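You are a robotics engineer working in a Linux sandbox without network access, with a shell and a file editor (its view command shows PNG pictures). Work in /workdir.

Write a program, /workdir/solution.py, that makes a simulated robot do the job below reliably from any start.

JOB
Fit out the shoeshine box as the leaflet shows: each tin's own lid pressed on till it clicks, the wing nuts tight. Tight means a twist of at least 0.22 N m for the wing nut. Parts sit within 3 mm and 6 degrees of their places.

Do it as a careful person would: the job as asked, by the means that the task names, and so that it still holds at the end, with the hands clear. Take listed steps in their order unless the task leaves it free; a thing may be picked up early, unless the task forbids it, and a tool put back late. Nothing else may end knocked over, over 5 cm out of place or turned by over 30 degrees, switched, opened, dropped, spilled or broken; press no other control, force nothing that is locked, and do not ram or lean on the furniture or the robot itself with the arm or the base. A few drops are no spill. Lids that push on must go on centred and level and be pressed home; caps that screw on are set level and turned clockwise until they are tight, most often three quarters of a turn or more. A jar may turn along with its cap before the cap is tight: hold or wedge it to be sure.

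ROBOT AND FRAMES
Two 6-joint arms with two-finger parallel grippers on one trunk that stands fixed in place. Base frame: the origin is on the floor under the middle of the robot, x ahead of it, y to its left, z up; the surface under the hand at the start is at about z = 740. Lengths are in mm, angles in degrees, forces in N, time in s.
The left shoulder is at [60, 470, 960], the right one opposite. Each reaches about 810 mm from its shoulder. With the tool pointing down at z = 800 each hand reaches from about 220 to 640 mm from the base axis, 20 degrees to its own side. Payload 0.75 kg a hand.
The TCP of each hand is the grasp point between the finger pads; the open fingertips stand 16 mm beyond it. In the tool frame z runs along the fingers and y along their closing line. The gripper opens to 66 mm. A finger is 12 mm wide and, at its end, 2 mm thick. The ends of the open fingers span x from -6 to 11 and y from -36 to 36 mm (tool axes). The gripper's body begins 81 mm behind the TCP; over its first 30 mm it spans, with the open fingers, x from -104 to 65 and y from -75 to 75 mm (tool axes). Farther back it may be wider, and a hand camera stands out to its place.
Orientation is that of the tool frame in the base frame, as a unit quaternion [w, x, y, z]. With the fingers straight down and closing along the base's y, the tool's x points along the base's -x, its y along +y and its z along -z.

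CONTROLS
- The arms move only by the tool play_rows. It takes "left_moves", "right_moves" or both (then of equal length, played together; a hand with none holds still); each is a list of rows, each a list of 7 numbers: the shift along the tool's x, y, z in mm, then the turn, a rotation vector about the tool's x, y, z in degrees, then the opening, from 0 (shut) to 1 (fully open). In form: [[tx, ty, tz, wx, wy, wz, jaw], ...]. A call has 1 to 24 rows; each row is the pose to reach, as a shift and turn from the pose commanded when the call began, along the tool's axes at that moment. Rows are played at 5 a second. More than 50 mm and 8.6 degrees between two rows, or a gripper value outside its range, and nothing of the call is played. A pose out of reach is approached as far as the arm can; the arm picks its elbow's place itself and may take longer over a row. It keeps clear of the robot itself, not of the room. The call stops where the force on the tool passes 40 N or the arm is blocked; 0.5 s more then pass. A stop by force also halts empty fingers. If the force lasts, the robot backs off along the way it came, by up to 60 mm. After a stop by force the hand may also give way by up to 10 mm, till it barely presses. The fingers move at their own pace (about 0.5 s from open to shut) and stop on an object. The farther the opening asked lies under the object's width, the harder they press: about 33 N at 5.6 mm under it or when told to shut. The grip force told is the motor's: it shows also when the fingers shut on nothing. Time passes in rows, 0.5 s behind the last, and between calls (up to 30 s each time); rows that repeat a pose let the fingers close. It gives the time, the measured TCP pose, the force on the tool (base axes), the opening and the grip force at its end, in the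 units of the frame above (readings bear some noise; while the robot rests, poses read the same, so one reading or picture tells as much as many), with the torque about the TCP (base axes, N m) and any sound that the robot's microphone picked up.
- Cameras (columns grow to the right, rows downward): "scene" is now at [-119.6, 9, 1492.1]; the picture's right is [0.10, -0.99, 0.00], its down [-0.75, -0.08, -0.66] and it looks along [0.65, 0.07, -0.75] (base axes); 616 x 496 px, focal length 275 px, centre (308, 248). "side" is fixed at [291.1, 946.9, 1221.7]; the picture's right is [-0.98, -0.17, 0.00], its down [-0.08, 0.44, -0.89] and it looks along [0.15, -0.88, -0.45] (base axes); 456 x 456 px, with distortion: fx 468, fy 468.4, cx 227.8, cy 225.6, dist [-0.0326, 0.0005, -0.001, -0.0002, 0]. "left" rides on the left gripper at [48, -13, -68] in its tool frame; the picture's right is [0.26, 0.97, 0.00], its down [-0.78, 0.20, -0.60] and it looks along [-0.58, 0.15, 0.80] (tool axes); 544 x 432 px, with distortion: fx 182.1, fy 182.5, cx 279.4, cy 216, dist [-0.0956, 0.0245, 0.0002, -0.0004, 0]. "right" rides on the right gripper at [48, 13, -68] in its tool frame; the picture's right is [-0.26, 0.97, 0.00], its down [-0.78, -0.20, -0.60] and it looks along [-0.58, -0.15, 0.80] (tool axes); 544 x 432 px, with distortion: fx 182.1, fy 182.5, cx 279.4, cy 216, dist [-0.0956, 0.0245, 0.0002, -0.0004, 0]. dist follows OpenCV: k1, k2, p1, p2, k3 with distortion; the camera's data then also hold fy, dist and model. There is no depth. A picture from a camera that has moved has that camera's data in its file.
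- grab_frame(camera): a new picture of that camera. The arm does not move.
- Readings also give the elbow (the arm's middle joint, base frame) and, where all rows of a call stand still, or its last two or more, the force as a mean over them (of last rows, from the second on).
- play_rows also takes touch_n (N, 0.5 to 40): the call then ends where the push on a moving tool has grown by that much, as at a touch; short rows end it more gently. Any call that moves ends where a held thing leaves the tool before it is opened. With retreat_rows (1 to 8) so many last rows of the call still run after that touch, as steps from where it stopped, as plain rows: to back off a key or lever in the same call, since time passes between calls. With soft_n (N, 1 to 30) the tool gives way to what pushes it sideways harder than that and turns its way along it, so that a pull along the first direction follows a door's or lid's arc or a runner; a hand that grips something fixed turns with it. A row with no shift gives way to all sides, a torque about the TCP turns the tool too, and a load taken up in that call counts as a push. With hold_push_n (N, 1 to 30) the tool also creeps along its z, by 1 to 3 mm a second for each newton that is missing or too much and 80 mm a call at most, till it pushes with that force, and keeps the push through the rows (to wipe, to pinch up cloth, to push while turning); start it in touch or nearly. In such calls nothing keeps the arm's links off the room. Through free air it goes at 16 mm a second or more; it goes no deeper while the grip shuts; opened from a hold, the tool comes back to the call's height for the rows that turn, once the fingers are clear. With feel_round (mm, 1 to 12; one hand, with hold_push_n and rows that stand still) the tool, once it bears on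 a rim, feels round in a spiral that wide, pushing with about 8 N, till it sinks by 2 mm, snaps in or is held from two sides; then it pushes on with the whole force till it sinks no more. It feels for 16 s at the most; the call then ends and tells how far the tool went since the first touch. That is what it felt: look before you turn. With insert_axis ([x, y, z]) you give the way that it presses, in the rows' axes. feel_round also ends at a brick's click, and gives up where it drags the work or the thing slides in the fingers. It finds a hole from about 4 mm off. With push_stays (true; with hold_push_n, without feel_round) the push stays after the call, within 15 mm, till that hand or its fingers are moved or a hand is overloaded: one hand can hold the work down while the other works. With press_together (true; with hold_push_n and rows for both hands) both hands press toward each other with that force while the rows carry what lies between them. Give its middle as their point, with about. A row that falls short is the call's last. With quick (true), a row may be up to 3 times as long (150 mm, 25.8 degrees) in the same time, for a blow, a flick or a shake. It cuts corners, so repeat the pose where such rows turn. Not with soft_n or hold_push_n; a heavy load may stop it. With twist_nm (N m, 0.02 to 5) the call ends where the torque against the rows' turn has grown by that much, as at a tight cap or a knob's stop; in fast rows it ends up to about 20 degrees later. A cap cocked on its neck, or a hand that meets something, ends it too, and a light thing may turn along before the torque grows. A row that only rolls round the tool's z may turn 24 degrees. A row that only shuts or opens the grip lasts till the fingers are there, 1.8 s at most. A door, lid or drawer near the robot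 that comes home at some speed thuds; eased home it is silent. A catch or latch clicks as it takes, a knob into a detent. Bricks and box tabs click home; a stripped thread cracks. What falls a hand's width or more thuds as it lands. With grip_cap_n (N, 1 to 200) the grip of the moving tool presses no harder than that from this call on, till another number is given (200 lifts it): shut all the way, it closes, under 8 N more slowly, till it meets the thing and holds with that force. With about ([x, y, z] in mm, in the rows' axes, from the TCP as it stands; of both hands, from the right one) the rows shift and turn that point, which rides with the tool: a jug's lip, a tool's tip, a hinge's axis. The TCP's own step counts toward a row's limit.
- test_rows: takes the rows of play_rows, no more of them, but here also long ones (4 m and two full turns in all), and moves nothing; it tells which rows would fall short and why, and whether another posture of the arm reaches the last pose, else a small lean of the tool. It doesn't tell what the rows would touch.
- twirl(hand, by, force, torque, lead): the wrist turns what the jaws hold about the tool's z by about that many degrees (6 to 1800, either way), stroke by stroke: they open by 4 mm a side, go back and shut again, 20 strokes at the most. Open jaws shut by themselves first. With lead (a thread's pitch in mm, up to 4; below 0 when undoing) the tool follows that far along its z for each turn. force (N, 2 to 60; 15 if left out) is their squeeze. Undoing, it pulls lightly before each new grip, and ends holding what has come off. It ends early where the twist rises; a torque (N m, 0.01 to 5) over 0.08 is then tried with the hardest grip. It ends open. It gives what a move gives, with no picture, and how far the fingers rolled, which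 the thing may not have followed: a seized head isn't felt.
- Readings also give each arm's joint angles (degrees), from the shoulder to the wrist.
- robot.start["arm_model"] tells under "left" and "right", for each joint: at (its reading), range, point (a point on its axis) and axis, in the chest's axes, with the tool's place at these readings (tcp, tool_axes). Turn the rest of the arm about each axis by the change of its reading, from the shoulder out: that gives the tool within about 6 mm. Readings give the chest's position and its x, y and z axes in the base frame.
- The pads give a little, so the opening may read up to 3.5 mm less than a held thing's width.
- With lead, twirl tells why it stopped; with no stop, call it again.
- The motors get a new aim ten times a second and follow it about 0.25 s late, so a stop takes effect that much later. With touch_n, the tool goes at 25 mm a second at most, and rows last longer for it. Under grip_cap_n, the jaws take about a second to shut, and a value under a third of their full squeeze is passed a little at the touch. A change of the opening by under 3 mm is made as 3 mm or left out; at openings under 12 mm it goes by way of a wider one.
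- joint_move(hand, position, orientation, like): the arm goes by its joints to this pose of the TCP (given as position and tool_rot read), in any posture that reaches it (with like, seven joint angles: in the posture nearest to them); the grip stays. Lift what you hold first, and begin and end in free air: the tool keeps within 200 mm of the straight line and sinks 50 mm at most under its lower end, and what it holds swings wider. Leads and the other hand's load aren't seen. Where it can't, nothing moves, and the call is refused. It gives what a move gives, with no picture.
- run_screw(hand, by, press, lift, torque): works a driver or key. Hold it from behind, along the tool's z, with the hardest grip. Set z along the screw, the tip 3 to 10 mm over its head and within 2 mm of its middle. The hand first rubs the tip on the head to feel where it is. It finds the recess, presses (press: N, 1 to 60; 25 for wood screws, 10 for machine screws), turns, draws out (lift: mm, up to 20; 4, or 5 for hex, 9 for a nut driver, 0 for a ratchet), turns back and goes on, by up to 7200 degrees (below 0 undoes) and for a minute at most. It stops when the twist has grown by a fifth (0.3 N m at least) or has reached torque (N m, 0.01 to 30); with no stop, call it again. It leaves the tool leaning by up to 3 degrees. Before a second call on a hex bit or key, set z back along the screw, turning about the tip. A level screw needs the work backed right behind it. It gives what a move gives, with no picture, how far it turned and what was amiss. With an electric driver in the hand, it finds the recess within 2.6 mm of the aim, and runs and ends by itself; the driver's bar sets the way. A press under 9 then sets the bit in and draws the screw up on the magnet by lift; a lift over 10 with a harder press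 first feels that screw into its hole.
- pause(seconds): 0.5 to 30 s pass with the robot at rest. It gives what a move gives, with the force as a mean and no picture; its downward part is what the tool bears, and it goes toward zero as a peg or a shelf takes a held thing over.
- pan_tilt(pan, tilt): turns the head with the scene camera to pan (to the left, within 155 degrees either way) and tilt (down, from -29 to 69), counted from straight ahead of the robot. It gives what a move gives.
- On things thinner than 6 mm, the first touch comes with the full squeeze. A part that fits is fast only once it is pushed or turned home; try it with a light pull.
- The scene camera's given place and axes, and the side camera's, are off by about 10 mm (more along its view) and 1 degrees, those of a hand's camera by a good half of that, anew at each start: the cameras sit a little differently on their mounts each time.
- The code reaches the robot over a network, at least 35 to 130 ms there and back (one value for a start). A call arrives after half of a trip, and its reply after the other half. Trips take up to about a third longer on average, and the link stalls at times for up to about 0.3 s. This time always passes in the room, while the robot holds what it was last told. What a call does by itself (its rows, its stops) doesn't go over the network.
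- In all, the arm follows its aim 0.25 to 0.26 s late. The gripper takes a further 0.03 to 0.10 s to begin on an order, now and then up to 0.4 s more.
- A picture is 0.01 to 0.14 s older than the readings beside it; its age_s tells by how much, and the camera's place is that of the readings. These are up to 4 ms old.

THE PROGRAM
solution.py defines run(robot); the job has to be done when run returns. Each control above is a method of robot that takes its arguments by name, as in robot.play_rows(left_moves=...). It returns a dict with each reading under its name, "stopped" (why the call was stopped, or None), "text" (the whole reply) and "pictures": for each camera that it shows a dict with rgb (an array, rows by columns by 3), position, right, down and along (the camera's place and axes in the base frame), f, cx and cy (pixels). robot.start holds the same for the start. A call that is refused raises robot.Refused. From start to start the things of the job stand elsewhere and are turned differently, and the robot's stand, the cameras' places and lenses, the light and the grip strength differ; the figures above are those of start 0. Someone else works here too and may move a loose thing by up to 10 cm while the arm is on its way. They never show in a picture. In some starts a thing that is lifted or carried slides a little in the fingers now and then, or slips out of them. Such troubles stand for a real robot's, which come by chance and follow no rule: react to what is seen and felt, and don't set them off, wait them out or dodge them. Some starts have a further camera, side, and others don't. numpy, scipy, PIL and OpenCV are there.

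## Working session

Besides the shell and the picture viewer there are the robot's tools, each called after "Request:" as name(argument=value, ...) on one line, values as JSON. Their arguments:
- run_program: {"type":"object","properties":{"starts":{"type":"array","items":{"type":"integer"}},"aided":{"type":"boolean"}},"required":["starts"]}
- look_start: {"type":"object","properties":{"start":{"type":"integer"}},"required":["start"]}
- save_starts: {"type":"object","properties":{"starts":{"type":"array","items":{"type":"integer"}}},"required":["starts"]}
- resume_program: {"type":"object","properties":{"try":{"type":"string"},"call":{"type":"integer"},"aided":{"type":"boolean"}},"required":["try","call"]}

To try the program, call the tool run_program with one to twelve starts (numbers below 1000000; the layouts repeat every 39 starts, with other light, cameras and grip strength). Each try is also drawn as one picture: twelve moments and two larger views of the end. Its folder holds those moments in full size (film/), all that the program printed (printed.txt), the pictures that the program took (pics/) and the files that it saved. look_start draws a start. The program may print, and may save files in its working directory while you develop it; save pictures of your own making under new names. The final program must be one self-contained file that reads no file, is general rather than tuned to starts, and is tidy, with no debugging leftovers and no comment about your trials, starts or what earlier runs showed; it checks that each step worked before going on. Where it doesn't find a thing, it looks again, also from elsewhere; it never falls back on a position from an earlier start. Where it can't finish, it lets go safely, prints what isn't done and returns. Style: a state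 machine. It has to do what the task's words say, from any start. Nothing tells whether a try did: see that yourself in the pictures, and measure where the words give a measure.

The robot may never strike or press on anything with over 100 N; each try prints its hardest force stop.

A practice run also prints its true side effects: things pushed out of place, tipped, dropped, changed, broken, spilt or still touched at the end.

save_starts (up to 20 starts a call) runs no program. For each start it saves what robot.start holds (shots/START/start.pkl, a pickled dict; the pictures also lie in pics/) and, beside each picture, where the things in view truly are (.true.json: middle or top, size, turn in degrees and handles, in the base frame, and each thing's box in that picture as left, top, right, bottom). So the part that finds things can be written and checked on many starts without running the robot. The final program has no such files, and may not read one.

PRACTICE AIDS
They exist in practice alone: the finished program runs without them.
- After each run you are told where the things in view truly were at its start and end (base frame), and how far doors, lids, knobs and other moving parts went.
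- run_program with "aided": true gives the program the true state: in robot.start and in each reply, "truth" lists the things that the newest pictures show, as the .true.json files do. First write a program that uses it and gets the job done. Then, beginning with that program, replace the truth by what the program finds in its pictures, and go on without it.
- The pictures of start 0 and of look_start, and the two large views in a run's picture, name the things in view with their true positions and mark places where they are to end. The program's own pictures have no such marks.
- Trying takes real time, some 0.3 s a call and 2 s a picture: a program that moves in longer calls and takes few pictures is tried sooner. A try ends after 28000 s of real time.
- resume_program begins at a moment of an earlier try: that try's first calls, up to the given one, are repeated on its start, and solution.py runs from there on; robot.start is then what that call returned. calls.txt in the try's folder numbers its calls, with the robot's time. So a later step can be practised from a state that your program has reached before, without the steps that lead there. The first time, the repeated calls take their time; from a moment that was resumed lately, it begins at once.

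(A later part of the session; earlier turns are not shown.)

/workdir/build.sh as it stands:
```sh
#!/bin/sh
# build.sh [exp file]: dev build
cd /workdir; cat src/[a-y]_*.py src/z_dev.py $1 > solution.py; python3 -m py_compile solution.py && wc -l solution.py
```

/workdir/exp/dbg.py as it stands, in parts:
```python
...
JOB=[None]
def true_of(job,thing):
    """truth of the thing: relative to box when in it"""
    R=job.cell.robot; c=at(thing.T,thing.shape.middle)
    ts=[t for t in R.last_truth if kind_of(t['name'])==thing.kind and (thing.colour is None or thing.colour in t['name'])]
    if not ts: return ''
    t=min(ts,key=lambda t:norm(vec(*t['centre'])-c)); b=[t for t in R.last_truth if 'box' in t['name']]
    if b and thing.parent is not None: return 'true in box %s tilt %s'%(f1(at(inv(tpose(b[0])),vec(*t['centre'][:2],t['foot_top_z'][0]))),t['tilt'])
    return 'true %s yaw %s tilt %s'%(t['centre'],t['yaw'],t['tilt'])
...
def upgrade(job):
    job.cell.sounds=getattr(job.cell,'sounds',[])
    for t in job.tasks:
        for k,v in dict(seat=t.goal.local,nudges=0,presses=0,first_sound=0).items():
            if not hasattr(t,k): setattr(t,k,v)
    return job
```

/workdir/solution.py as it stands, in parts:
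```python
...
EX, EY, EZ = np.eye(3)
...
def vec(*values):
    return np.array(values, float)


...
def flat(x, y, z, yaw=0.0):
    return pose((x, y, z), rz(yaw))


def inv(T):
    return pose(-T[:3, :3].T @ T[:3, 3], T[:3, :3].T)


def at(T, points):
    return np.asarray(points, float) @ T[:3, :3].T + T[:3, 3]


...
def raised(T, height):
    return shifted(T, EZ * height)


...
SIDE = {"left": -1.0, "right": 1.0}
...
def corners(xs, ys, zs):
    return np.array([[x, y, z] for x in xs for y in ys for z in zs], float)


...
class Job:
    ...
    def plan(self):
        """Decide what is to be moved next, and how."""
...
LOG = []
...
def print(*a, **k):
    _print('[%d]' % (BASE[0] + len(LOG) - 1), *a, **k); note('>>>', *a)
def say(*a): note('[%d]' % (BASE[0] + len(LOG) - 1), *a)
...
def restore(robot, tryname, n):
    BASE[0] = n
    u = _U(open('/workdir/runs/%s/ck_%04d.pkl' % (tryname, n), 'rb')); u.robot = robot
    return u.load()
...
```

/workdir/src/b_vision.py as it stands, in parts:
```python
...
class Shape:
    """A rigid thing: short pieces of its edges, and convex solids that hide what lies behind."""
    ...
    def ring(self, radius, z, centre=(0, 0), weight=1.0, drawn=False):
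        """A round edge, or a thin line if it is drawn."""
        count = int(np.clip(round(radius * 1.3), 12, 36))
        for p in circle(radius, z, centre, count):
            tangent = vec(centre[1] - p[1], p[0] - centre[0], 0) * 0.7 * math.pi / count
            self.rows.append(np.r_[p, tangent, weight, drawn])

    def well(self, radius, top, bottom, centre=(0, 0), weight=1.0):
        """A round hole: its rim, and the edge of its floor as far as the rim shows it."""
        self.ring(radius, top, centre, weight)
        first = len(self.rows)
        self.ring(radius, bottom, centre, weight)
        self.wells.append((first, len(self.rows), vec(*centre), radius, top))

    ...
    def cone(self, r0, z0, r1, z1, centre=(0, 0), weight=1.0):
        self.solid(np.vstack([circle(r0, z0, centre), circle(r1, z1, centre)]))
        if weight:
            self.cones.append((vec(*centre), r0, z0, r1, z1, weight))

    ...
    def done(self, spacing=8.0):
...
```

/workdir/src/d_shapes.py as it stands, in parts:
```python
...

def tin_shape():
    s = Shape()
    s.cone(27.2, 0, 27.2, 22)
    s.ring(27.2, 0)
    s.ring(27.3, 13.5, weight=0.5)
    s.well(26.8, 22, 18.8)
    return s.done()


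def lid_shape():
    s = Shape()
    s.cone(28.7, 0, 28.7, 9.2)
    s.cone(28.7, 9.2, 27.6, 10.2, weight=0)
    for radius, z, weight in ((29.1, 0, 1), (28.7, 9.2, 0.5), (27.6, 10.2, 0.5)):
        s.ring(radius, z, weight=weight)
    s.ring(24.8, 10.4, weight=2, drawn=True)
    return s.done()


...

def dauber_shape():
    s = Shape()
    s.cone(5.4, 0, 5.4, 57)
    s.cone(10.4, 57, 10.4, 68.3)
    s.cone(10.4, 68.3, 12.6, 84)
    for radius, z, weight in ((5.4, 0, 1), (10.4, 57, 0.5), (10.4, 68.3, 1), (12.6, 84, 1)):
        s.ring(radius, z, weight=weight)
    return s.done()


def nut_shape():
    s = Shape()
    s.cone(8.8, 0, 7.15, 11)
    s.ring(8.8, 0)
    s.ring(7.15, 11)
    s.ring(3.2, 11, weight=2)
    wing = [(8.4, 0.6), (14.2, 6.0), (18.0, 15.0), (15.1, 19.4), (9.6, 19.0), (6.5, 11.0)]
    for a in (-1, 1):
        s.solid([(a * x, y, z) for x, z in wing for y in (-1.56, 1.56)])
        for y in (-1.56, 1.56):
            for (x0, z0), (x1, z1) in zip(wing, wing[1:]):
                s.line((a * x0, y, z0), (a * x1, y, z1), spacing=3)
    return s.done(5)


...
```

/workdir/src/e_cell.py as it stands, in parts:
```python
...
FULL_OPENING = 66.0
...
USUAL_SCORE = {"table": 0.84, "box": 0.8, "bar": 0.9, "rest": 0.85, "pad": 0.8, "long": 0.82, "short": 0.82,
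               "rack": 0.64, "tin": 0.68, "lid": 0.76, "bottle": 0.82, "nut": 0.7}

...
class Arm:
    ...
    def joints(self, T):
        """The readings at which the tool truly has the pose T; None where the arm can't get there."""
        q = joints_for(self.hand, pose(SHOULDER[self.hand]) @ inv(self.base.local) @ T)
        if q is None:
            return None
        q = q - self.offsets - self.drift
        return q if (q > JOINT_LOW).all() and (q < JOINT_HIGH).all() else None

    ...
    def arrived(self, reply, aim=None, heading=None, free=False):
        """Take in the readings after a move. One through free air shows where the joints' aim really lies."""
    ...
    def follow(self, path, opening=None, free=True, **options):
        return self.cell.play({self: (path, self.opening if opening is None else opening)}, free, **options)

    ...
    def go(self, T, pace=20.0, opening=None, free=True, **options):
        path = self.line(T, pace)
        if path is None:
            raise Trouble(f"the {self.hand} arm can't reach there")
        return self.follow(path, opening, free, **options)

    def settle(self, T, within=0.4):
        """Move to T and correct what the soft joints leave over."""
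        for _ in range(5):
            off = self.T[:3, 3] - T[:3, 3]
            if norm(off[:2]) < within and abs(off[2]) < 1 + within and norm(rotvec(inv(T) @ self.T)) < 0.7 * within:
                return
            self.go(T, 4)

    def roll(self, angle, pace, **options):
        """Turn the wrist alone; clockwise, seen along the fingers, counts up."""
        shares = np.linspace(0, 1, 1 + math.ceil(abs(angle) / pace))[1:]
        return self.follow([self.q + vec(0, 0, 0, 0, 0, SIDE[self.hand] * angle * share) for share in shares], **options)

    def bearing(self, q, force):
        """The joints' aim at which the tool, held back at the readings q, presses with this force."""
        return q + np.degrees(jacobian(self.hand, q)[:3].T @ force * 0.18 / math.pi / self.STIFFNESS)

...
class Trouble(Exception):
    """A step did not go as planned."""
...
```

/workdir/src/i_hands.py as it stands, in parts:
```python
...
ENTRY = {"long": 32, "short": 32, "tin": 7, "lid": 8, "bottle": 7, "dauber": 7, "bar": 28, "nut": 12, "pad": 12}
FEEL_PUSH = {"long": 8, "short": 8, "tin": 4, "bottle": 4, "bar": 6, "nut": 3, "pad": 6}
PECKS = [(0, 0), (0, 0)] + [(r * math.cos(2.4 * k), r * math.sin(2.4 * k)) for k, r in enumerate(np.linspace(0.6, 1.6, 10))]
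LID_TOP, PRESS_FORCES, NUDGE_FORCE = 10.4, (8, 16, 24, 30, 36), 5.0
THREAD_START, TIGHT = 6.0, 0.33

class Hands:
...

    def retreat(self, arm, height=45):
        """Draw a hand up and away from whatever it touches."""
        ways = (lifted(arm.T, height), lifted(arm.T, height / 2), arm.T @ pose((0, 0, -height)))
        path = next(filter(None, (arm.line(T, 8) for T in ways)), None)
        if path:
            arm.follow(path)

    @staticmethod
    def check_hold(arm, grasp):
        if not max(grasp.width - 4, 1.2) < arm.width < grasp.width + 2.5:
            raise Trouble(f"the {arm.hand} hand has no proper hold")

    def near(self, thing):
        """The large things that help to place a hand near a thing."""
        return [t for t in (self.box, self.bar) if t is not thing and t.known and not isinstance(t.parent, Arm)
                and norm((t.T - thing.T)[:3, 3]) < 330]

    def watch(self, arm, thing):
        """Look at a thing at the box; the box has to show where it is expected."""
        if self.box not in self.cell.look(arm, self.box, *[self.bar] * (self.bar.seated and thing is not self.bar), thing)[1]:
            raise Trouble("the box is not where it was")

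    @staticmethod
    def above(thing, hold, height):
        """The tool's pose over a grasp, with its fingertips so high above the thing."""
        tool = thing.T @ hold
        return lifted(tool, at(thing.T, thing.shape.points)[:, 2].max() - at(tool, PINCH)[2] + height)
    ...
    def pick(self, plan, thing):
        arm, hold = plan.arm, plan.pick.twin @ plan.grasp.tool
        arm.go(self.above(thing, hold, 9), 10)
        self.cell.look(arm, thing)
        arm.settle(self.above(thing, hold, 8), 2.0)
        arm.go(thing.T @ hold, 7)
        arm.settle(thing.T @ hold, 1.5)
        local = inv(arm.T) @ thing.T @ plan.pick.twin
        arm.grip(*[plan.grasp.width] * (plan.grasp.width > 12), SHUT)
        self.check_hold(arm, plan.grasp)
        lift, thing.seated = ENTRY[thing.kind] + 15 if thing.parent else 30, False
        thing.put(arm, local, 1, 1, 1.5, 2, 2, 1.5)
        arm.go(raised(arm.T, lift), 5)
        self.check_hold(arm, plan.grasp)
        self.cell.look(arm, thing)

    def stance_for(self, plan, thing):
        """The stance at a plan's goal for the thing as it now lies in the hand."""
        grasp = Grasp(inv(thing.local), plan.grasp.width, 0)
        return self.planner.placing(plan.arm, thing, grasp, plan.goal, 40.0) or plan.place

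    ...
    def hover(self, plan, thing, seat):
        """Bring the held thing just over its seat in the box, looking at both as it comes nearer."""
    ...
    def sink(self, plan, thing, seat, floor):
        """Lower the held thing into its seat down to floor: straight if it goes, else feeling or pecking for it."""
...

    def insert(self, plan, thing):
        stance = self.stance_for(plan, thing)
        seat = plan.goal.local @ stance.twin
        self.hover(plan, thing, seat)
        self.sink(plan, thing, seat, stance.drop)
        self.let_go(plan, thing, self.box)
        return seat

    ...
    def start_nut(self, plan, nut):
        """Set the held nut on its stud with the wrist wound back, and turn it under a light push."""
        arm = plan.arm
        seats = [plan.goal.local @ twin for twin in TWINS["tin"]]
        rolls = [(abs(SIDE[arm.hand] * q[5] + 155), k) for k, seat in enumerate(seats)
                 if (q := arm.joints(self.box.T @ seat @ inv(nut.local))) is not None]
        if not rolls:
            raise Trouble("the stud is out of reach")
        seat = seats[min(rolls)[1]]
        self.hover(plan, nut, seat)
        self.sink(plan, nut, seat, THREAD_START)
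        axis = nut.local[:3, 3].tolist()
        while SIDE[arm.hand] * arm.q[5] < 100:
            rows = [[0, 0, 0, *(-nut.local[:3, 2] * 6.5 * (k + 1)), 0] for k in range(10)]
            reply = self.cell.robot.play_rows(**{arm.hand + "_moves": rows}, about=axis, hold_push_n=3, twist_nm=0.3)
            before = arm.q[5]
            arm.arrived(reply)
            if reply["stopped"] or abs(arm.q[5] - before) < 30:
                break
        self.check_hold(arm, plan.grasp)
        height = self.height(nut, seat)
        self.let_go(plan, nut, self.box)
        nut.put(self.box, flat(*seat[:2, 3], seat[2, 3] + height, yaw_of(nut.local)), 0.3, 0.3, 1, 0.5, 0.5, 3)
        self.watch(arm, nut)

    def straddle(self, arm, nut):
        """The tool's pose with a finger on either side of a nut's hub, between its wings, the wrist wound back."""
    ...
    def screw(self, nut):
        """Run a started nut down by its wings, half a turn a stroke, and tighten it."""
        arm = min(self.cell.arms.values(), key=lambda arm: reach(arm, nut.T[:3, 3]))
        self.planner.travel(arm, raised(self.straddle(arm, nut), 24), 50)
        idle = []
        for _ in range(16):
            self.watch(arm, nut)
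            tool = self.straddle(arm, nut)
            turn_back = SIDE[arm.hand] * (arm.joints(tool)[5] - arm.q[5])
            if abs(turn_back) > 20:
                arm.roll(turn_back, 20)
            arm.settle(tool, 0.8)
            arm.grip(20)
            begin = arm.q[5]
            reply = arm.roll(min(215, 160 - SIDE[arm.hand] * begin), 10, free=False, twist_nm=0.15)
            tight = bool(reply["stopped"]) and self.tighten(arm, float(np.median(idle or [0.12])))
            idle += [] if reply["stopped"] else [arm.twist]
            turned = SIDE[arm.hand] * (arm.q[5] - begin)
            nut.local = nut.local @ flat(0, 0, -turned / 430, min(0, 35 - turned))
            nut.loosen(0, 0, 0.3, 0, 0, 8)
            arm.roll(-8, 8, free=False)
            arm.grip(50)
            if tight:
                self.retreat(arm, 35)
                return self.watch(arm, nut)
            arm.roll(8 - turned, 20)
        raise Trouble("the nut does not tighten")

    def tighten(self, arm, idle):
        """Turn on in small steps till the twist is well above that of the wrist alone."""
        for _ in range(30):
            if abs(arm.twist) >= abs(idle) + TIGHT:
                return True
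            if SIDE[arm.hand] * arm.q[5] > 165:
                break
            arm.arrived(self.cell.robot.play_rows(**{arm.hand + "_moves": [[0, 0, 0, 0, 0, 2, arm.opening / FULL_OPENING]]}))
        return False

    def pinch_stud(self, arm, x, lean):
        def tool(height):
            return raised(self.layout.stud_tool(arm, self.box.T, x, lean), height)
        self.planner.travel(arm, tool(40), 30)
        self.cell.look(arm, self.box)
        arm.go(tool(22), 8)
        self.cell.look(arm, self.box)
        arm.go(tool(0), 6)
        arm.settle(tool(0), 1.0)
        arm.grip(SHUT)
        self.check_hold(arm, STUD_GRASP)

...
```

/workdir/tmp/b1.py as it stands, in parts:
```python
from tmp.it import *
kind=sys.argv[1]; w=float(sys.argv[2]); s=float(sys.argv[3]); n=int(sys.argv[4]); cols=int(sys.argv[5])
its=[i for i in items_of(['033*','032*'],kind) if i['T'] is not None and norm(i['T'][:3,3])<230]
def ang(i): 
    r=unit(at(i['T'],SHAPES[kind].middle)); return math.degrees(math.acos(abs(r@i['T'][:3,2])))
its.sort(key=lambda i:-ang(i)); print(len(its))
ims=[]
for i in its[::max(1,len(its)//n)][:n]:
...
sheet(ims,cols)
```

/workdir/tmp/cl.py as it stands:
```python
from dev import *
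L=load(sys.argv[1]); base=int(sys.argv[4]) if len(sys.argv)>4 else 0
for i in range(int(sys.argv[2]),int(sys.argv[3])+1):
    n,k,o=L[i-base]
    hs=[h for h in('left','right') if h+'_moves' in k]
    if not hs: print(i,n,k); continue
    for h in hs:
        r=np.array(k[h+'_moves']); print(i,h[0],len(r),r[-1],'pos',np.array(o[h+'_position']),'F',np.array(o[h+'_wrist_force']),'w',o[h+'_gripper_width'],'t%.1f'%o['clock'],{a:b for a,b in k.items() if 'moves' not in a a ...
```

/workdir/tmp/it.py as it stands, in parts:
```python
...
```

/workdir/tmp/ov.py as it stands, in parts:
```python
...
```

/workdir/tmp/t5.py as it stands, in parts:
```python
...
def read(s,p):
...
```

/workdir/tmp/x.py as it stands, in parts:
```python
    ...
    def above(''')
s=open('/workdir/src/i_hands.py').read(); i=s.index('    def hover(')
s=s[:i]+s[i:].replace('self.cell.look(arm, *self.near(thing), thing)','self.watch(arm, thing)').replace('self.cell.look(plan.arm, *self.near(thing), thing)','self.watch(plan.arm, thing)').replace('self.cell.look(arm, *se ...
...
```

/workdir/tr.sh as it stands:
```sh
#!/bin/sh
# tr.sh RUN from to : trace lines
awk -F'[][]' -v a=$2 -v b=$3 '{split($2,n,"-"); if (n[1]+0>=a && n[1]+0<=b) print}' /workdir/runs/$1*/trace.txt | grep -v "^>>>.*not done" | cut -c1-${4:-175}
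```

```bash
cd /workdir && cat > tmp/e1.py <<'E'
from tmp.ed import *
cut('src/d_shapes.py','def tin_shape():','def lid_shape','''def tin_shape():
    s = Shape()
    s.cone(27.65, 0, 27.65, 13.6)
    s.cone(26.8, 13.6, 26.8, 21.2)
    for radius, z, weight in ((27.2, 0, 1), (27.65, 13.6, 0.5), (26.8, 21.2, 0.8)):
        s.ring(radius, z, weight=weight)
    s.well(26.0, 22, 19, weight=0.8)
    return s.done()


''')
cut('src/d_shapes.py','def dauber_shape():','def nut_shape','''def dauber_shape():
    s = Shape()
    s.cone(5.3, 0, 5.7, 57.8)
    s.cone(10.6, 57.8, 10.6, 68)
    s.cone(10.55, 68, 12.35, 84)
    for radius, z, weight in ((5.4, 0, 1), (10.6, 57.8, 0.5), (10.55, 68, 1), (12.35, 84, 1)):
        s.ring(radius, z, weight=weight)
    return s.done()


''')
sub('src/e_cell.py','"bottle": 0.82,','"bottle": 0.82, "dauber": 0.78,')
E
./py tmp/e1.py; grep "==\|>>>" runs/033_start45/trace.txt | cut -c1-190 | head -60; ./tr.sh 033_start45 112 140
```

```text
== [0-21] t44 cpu27 SURVEY -> PLAN 
== [21-21] t44 cpu1 PLAN -> APPROACH neutral lid at (358.9 201.7 740.0) -> (305.0 330.0 740.0) left cost 0.1 lean 5 drop 0
== [21-23] t64 cpu0 APPROACH -> PICK 
== [23-29] t71 cpu0 PICK -> SET_DOWN 
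== [29-38] t81 cpu0 SET_DOWN -> LOOK_OVER (305.1 330.3 740.0) true [306.0, 329.0, 745.0] yaw 108.0 tilt 0
== [38-40] t84 cpu0 LOOK_OVER -> PLAN 
== [40-40] t84 cpu1 PLAN -> MOVE_BOX (468.4 -15.7) 90 -> (420.0 20.0) 100 pull 1
== [40-62] t114 cpu1 MOVE_BOX -> LOOK_OVER (418.5 19.7) 100.0 true [420.0, 18.0, 815.0] yaw 100.0 tilt 0
== [62-65] t124 cpu1 LOOK_OVER -> PLAN 
== [65-65] t124 cpu1 PLAN -> PLAN 
== [65-65] t124 cpu0 PLAN -> APPROACH long divider at (466.9 -255.2 746.0) -> box right cost 1.9 lean 20 drop 0
== [65-67] t129 cpu0 APPROACH -> PICK 
== [67-75] t137 cpu0 PICK -> INSERT 
== [75-94] t160 cpu1 INSERT -> CHECK (0.4 0.0 0.0) true in box (0.0 0.0 12.0) tilt 0
== [94-94] t160 cpu0 CHECK -> LOOK_OVER 
== [94-97] t167 cpu0 LOOK_OVER -> PLAN 
== [97-97] t167 cpu0 PLAN -> APPROACH short divider at (466.3 -297.3 746.0) -> box right cost 2.1 lean 30 drop 0
== [97-99] t171 cpu0 APPROACH -> PICK 
== [99-107] t178 cpu0 PICK -> INSERT 
>>> INSERT: the right arm can't reach there
== [107-133] t231 cpu1 INSERT -> RECOVER (404.5 62.1 770.2) true in box (44.9 0.4 13.0) tilt 14
== [133-134] t233 cpu0 RECOVER -> LOOK_OVER 
== [134-137] t241 cpu0 LOOK_OVER -> PLAN 
== [137-137] t241 cpu0 PLAN -> INSERT 
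>>> INSERT: the right arm has no free way
== [137-137] t241 cpu0 INSERT -> RECOVER (233.7 -512.8 1047.7) true in box (-485.4 291.0 298.0) tilt 6
== [137-137] t241 cpu0 RECOVER -> LOOK_OVER 
== [137-138] t241 cpu0 LOOK_OVER -> PLAN 
== [138-138] t241 cpu0 PLAN -> SET_DOWN 
== [138-147] t252 cpu0 SET_DOWN -> LOOK_OVER (464.9 -296.8 746.0) true [461.0, -297.0, 764.0] yaw -1.0 tilt 0
== [147-149] t257 cpu0 LOOK_OVER -> PLAN 
== [149-149] t257 cpu0 PLAN -> APPROACH short divider at (464.9 -296.8 746.0) -> box right cost 1.8 lean 25 drop 0
== [149-151] t261 cpu0 APPROACH -> PICK 
== [151-157] t266 cpu0 PICK -> INSERT 
>>> INSERT: the right arm can't reach there
== [157-174] t306 cpu1 INSERT -> RECOVER (400.9 61.3 769.4) true in box (44.9 -1.1 13.0) tilt 14
== [174-175] t309 cpu0 RECOVER -> LOOK_OVER 
== [175-178] t317 cpu0 LOOK_OVER -> PLAN 
== [178-178] t317 cpu0 PLAN -> INSERT 
>>> INSERT: the right arm has no free way
== [178-178] t317 cpu0 INSERT -> RECOVER (235.2 -512.8 1041.0) true in box (-474.9 307.7 287.0) tilt 9
== [178-178] t317 cpu0 RECOVER -> LOOK_OVER 
== [178-179] t317 cpu0 LOOK_OVER -> PLAN 
== [179-179] t317 cpu0 PLAN -> SET_DOWN 
== [179-188] t329 cpu0 SET_DOWN -> LOOK_OVER (464.4 -297.3 746.0) true [457.0, -297.0, 764.0] yaw -1.0 tilt 0
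== [188-190] t333 cpu0 LOOK_OVER -> PLAN 
== [190-190] t333 cpu0 PLAN -> APPROACH short divider at (464.4 -297.3 746.0) -> box right cost 1.5 lean 25 drop 0
== [190-192] t337 cpu0 APPROACH -> PICK 
== [192-198] t342 cpu0 PICK -> INSERT 
>>> INSERT: the right arm can't reach there
== [198-216] t384 cpu1 INSERT -> RECOVER (402.8 64.5 773.0) true in box (45.8 -2.2 16.0) tilt 15
== [216-217] t386 cpu0 RECOVER -> LOOK_OVER 
== [217-220] t394 cpu0 LOOK_OVER -> PLAN 
== [220-220] t394 cpu0 PLAN -> INSERT 
>>> INSERT: the right arm has no free way
== [220-220] t394 cpu0 INSERT -> RECOVER (232.6 -513.0 1047.2) true in box (-469.3 321.1 297.0) tilt 7
== [220-220] t394 cpu0 RECOVER -> LOOK_OVER 
== [220-221] t394 cpu0 LOOK_OVER -> PLAN 
== [221-221] t394 cpu0 PLAN -> SET_DOWN 
== [221-230] t406 cpu0 SET_DOWN -> LOOK_OVER (470.6 -296.8 746.0) true [458.0, -297.0, 764.0] yaw -1.0 tilt 1
[112]   look box 0.82/483 short 0.90/42 d (0.1 0.1 0.1 0.1 -0.1 0.0) seat (-0.1 1.1 39.9) tilt 0.3 w2.8
[114]   look box 0.82/456 short 0.91/42 d (-0.0 0.0 0.0 0.0 0.1 -0.0) seat (0.7 0.6 33.1) tilt 0.5 w2.8
[121]    !! play_rows stopped in row 2 (right hand): it sank and bears again, or is held from two sides; the commanded pose is now the measured one ['the right tool went since
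[122]   look box 0.81/387 short 0.90/34W d (-0.4 -0.1 3.3 0.2 11.8 -0.3) seat (-3.2 -1.9 19.0) tilt 12.3 w2.8
[124]   look box 0.83/439 short 0.87/35 d (-0.0 0.1 0.4 -0.1 -0.3 -0.0) seat (-1.6 -1.1 32.2) tilt 11.6 w2.8
[130]    !! play_rows None ['the right tool went since the first touch: [0.1, -0.7, -2.7]']
[131]   look box 0.79/341 short 0.88/33W d (-1.8 0.0 4.7 0.0 11.7 -0.1) seat (0.6 0.1 17.9) tilt 14.3 w2.8
[133]   look box 0.80/322W short 0.81/34 d (0.0 -0.0 0.5 -0.2 1.1 0.0) seat (2.5 2.3 18.2) tilt 14.1 w2.8
== [133-134] t233 cpu0 RECOVER -> LOOK_OVER 
== [134-137] t241 cpu0 LOOK_OVER -> PLAN 
== [137-137] t241 cpu0 PLAN -> INSERT 
== [137-137] t241 cpu0 INSERT -> RECOVER (233.7 -512.8 1047.7) true in box (-485.4 291.0 298.0) tilt 6
== [137-137] t241 cpu0 RECOVER -> LOOK_OVER 
== [137-138] t241 cpu0 LOOK_OVER -> PLAN 
== [138-138] t241 cpu0 PLAN -> SET_DOWN 
[140]   look box 0.97/13 bar - short 0.79/34 d (-0.2 -0.1 -0.2 0.0 -0.2 0.3)  w2.8
== [138-147] t252 cpu0 SET_DOWN -> LOOK_OVER (464.9 -296.8 746.0) true [461.0, -297.0, 764.0] yaw -1.0 tilt 0
```

```bash
cd /workdir && ./tr.sh 033_start45 99 112; ./tr.sh 033_start45 157 174;  ./py tmp/cl.py 033_start45 112 122; PRIOR=0 ./py tmp/ov.py 033_start45 "[114,122]" 1 2.4 short,box
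```

```text
[99]   look box 0.99/25 bar - short 0.94/44 d (-0.1 0.1 0.0 -0.0 0.0 -0.1)  w17.8
[101]   look short 0.94/46 d (-0.0 -0.0 0.0 0.0 0.0 -0.0)  w17.8
[107]   look short 0.90/42 d (-0.5 0.4 0.5 -0.5 -0.1 0.0)  w2.8
== [99-107] t178 cpu0 PICK -> INSERT 
[110]   look box 0.83/558 short 0.93/42 d (0.1 0.1 0.2 0.0 -0.1 -0.1) seat (-4.7 -1.4 76.0) tilt 1.7 w2.8
[112]   look box 0.82/483 short 0.90/42 d (0.1 0.1 0.1 0.1 -0.1 0.0) seat (-0.1 1.1 39.9) tilt 0.3 w2.8
== [107-133] t231 cpu1 INSERT -> RECOVER (404.5 62.1 770.2) true in box (44.9 0.4 13.0) tilt 14
[157]   look short 0.86/38 d (-0.2 -0.4 0.5 -0.3 1.5 -0.7)  w2.8
[160]   look box 0.82/535 short 0.85/37 d (0.2 0.0 0.0 0.0 0.2 -0.1) seat (-2.3 1.4 57.0) tilt 0.3 w2.8
[162]   look box 0.83/448 short 0.89/37 d (-0.0 0.0 -0.0 0.0 0.1 -0.0) seat (2.8 -0.1 38.9) tilt 0.1 w2.8
[164]   look box 0.82/448 short 0.90/37 d (0.1 -0.0 0.1 -0.0 0.1 -0.0) seat (0.5 -1.0 36.5) tilt 0.2 w2.8
[171]    !! play_rows None ['the right tool went since the first touch: [-1.8, -0.4, -3.9]']
[172]   look box 0.79/347 short 0.89/31W d (-2.5 -0.0 6.1 0.1 13.9 -0.1) seat (-1.3 -0.1 18.1) tilt 16.2 w2.8
[174]   look box 0.80/325W short 0.89/32 d (0.0 0.0 0.5 -0.1 0.7 0.0) seat (3.6 2.0 17.4) tilt 14.9 w2.8
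== [157-174] t306 cpu1 INSERT -> RECOVER (400.9 61.3 769.4) true in box (44.9 -1.1 13.0) tilt 14
== [174-175] t309 cpu0 RECOVER -> LOOK_OVER 
112 grab_frame {'camera': 'right'}
113 r 1 [-2.37 -0.31  4.51  0.31  0.25 -0.16  0.  ] pos [376.9  69.2 820.4] F [-3.  -7.2  2.2] w 2.8 t192.9   
114 grab_frame {'camera': 'right'}
115 r 1 [ 14.88  -2.43 -14.51   1.42   1.08   1.11   0.  ] pos [377.1  71.  820.6] F [ 2.6  4.8 -4.5] w 2.8 t193.9   
116 r 1 [-0.48  0.71 -0.02  0.01 -0.23  0.16  0.  ] pos [378.3  71.6 824.7] F [ 5.4 14.8 -3.6] w 2.8 t194.7   
117 r 1 [-15.87   4.88  15.08  -1.74  -1.02  -1.57   0.  ] pos [378.3  69.8 823.4] F [0.8 3.  2.2] w 2.8 t195.5   
118 r 1 [-1.21 -0.29  0.19  0.04 -0.25  0.41  0.  ] pos [376.8  69.1 821.1] F [-1.5 -5.   1.3] w 2.8 t196.3   
119 r 1 [ 4.78 -3.81 -2.56  0.78  0.69  0.2   0.  ] pos [378.3  72.  822.7] F [ -4.7 -11.9   1.3] w 2.8 t197.1   
120 r 6 [-9.04  4.05  9.21 -0.62 -0.53 -0.42  0.  ] pos [378.3  71.6 817.2] F [0.7 2.1 6. ] w 2.8 t198.9   
121 r 2 [ 3.06 -1.79 -1.95  0.25  0.33 -0.21  0.  ] pos [379.4  72.5 802.5] F [-1.7 -1.9  2.9] w 2.8 t202.4 {'hold_push_n': 8, 'feel_round': 3} stopped in row 2 (right hand): it sank a 
122 grab_frame {'camera': 'right'}
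```

View /workdir/tmp/a.png

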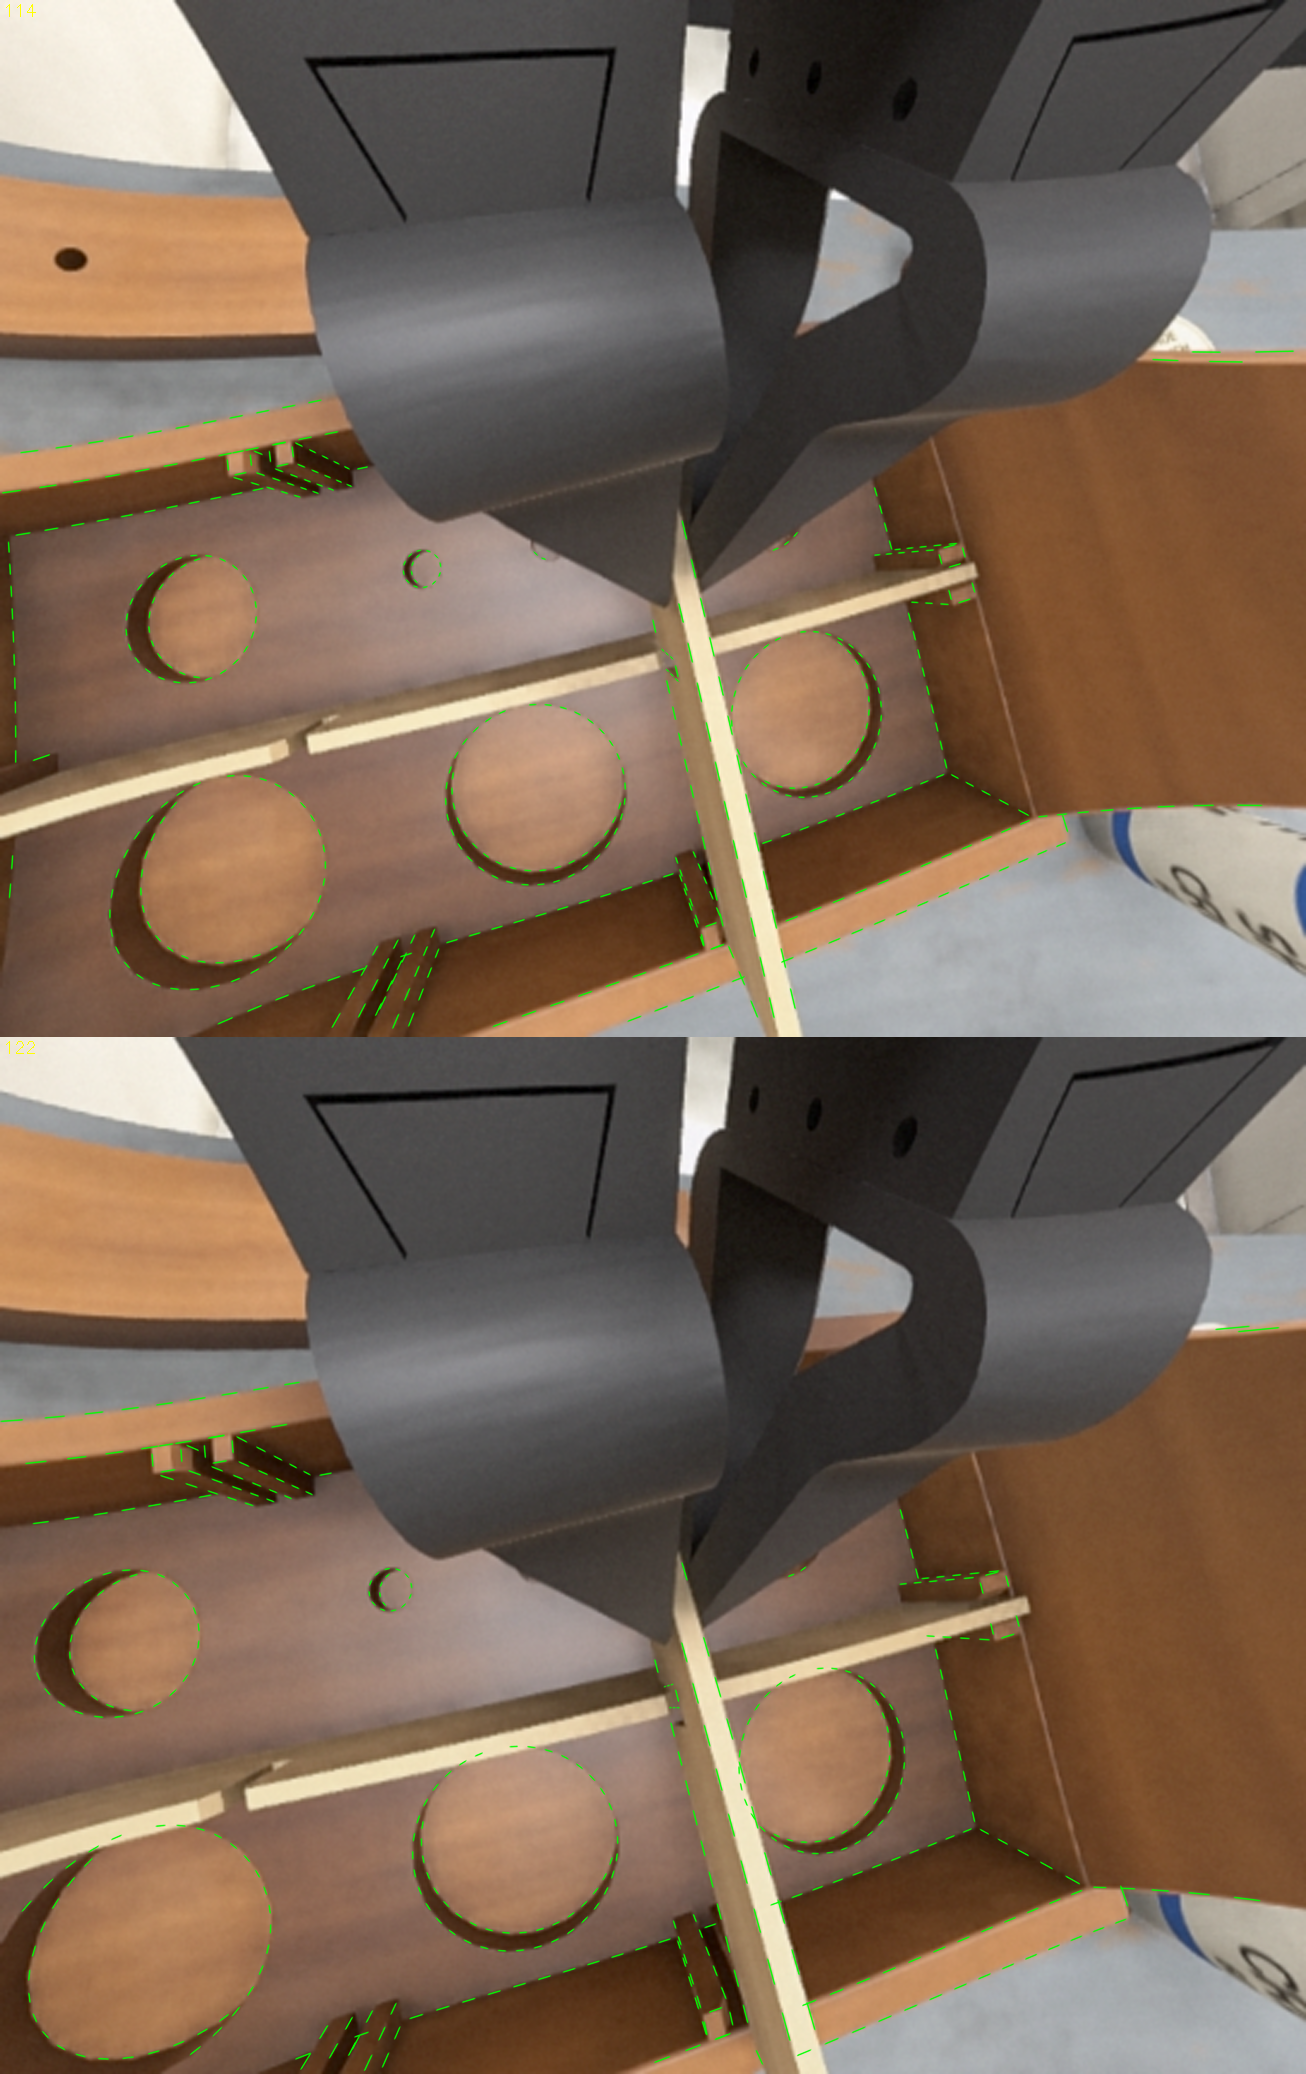

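```bash
cd /workdir && cp -r src src_bak9
cat > tmp/e1.py <<'E'
from tmp.ed import *
cut('src/e_cell.py','    def roll(self','    def bearing','''    def roll(self, angle, pace, about=(0, 0, 0), axis=EZ, **options):
        """Turn the tool about an axis of its own; clockwise, seen along the fingers, counts up."""
        shares = np.linspace(0, 1, 1 + math.ceil(abs(angle) / pace))[1:]
        rows = [[0, 0, 0, *(axis * angle * share).tolist(), self.opening / FULL_OPENING] for share in shares]
        aim = self.q + self.slack + vec(0, 0, 0, 0, 0, SIDE[self.hand] * angle)
        reply = self.cell.robot.play_rows(**{self.hand + "_moves": rows}, **options)
        self.arrived(reply, None if reply["stopped"] or "about" in options else aim)
        return reply

'''.replace('about=(0, 0, 0), ',''))
sub('src/i_hands.py','FEEL_PUSH = {"long": 8, "short": 8, "tin": 4,','FEEL_PUSH = {"tin": 4,')
sub('src/i_hands.py','THREAD_START, TIGHT = 6.0, 0.33','THREAD_START, FIRM, TIGHT = 6.0, 0.3, 0.42')
sub('src/i_hands.py','''    def insert(self, plan, thing):
        stance = self.stance_for(plan, thing)
        seat = plan.goal.local @ stance.twin
        self.hover(plan, thing, seat)
        self.sink(plan, thing, seat, stance.drop)
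''','''    def slot_in(self, plan, divider, seat):
        """Lower a divider while both its ends sway across their slots; with both of them caught, push it home."""
        arm, entry = plan.arm, ENTRY[divider.kind]

        def aim(height, one=0.0, other=0.0):
            yaw = math.degrees((one - other) / 2 / divider.shape.high[0])
            return self.box.T @ seat @ flat(0, (one + other) / 2, height, yaw) @ inv(divider.local)

        for sway in (1.5, 2.2, 2.2):
            self.watch(arm, divider)
            arm.settle(aim(entry + 3), 0.7)
            path = [arm.joints(aim(entry + 1 - k / 4, sway * math.sin(k / 1.9), sway * math.cos(k / 1.9))) for k in range(36)]
            if any(q is None for q in path):
                break
            arm.follow(path, free=False)
            self.check_hold(arm, plan.grasp)
            self.watch(arm, divider)
            ends = at(inv(self.box.T @ seat) @ divider.T, corners(vec(-1, 1) * divider.shape.high[0], [0], [0]))
            if ends[:, 2].max() < entry - 1.5:
                arm.go(raised(arm.T, -1.5 - ends[:, 2].mean()), 3, free=False)
                self.watch(arm, divider)
                if self.height(divider, seat) < 4:
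                    return
            arm.go(raised(arm.T, entry + 8 - self.height(divider, seat)), 3)
        raise Trouble(f"the {divider.name} does not go in")

    def insert(self, plan, thing):
        stance = self.stance_for(plan, thing)
        seat = plan.goal.local @ stance.twin
        self.hover(plan, thing, seat)
        if thing.kind in ("long", "short"):
            self.slot_in(plan, thing, seat)
        else:
            self.sink(plan, thing, seat, stance.drop)
''')
cut('src/i_hands.py','''        axis = nut.local[:3, 3].tolist()''','''        self.check_hold(arm, plan.grasp)
        height =''','''        while SIDE[arm.hand] * arm.q[5] < 100:
            before = arm.q[5]
            reply = arm.roll(65, 6.5, -nut.local[:3, 2], about=nut.local[:3, 3].tolist(), hold_push_n=3, twist_nm=0.3)
            if reply["stopped"] or abs(arm.q[5] - before) < 30:
                break
''')
sub('src/i_hands.py','''10, free=False, twist_nm=0.15)''','''10, twist_nm=0.15)''')
sub('src/i_hands.py','''arm.roll(-8, 8, free=False)''','''arm.roll(-8, 8)''')
sub('src/i_hands.py','''                return self.watch(arm, nut)
''','''                self.watch(arm, nut)
                return
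''')
cut('src/i_hands.py','    def tighten(self','    def pinch_stud','''    @staticmethod
    def tighten(arm, idle):
        """Turn on in small steps till the twist is well above that of the wrist alone, or the box turns along."""
        twists = [abs(arm.twist) - abs(idle)]
        while len(twists) < 40 and SIDE[arm.hand] * arm.q[5] < 165:
            if twists[-1] >= TIGHT or len(twists) > 5 and FIRM < twists[-5] > twists[-1] - 0.02:
                return True
            arm.roll(1.0 if twists[-1] > 0.2 else 2.5, 5)
            twists.append(abs(arm.twist) - abs(idle))
        return False

''')
E
./py tmp/e1.py; cat > exp/dv.py <<'E'
def main(robot):
    job=upgrade(restore(robot,'033_start45',107)); JOB[0]=job; H=job.hands; plan=job.leg; th=job.thing; arm=plan.arm
    stance=H.stance_for(plan,th); seat=plan.goal.local@stance.twin
    H.hover(plan,th,seat)
    for dy,yaw in [(0,0),(1,0),(-1,0),(0,.8),(0,-.8),(1.5,.5),(-1.5,.5),(0,0)]:
        say('--- try',dy,yaw); n=len(LOG)
        try: H.slot_in(plan,th,seat@flat(0,dy,0,yaw)); r='ok'
        except Trouble as t: r=str(t)
        print(dy,yaw,r,'calls',len(LOG)-n,true_of(job,th))
        arm.go(raised(arm.T,42-H.height(th,seat)),3)
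E
./build.sh "exp/dbg.py exp/dv.py"; ./py -c "exec(open('solution.py').read())" 2>&1 | tail -3; ls runs/033_start45/ck_0107.pkl
```

```text
2739 solution.py
runs/033_start45/ck_0107.pkl
```

Request:
resume_program(try="033_start45", call=107, aided=true)

```text
start 45: the program ran to its end; ended at 362 s after 105 calls; force stops 0; side effects: cross divider is still touched; picture: runs/034_start45/film.png
truly, at the start (base frame, mm): shoeshine box middle [470.0, -17.0, 815.0], turned 90.0 degrees; long divider middle [468.0, -256.0, 764.0], turned -1.0 degrees; short divider middle [467.0, -298.0, 764.0], turned -1.0 degrees; short divider middle [466.0, -340.0, 764.0], turned -1.0 degrees; small black polish tin middle [314.0, 478.0, 751.0], turned 54.0 degrees; small brown polish tin middle [611.0, 187.0, 751.0], turned -53.0 degrees; small neutral polish tin middle [642.0, 354.0, 751.0], turned 74.0 degrees; blue-capped bottle middle [503.0, 261.0, 784.0], turned -129.0 degrees; red-capped bottle middle [620.0, -70.0, 784.0], turned -121.0 degrees; round dauber middle [677.0, -336.0, 782.0], turned -153.0 degrees; round dauber middle [269.0, -387.0, 782.0], turned 145.0 degrees; footrest bar middle [277.0, -80.0, 748.0], turned -89.0 degrees; rubber-topped foot pad middle [622.0, -538.0, 756.0], turned -49.0 degrees; black tin lid middle [421.0, 322.0, 745.0], turned -156.0 degrees; brown tin lid middle [270.0, 220.0, 745.0], turned -75.0 degrees; neutral tin lid middle [361.0, 200.0, 745.0], turned 63.0 degrees
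truly, at the end (base frame, mm): shoeshine box middle [420.0, 19.0, 815.0], turned 100.0 degrees; long divider middle [419.0, 19.0, 770.0], turned 100.0 degrees; short divider middle [413.0, 65.0, 809.0], turned -171.0 degrees; short divider middle [466.0, -340.0, 764.0], turned -1.0 degrees; small black polish tin middle [314.0, 478.0, 751.0], turned 54.0 degrees; small brown polish tin middle [611.0, 187.0, 751.0], turned -53.0 degrees; small neutral polish tin middle [642.0, 354.0, 751.0], turned 74.0 degrees; blue-capped bottle middle [503.0, 261.0, 784.0], turned -129.0 degrees; red-capped bottle middle [620.0, -70.0, 784.0], turned -121.0 degrees; round dauber middle [677.0, -336.0, 782.0], turned -153.0 degrees; round dauber middle [269.0, -387.0, 782.0], turned 145.0 degrees; footrest bar middle [277.0, -80.0, 748.0], turned -89.0 degrees; rubber-topped foot pad middle [622.0, -538.0, 756.0], turned -49.0 degrees; black tin lid middle [421.0, 322.0, 745.0], turned -156.0 degrees; brown tin lid middle [270.0, 220.0, 745.0], turned -75.0 degrees; neutral tin lid middle [306.0, 329.0, 745.0], turned 108.0 degrees
[134] 0 0 ok calls 21 true in box (46.7 -0.1 12.0) tilt 1
[146] 1 0 ok calls 11 true in box (46.7 -0.1 12.0) tilt 0
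[158] -1 0 ok calls 11 true in box (46.7 -0.1 12.0) tilt 0
[166] 0 0.8 ok calls 7 true in box (46.7 -0.1 12.0) tilt 0
[183] 0 -0.8 ok calls 16 true in box (46.7 0.7 12.0) tilt 1
[195] 1.5 0.5 ok calls 11 true in box (46.7 0.7 12.0) tilt 0
[203] -1.5 0.5 ok calls 7 true in box (46.7 0.7 12.0) tilt 1
[211] 0 0 ok calls 7 true in box (46.7 -0.1 12.0) tilt 1
[212] calls 106 real 210 cpu 4
```

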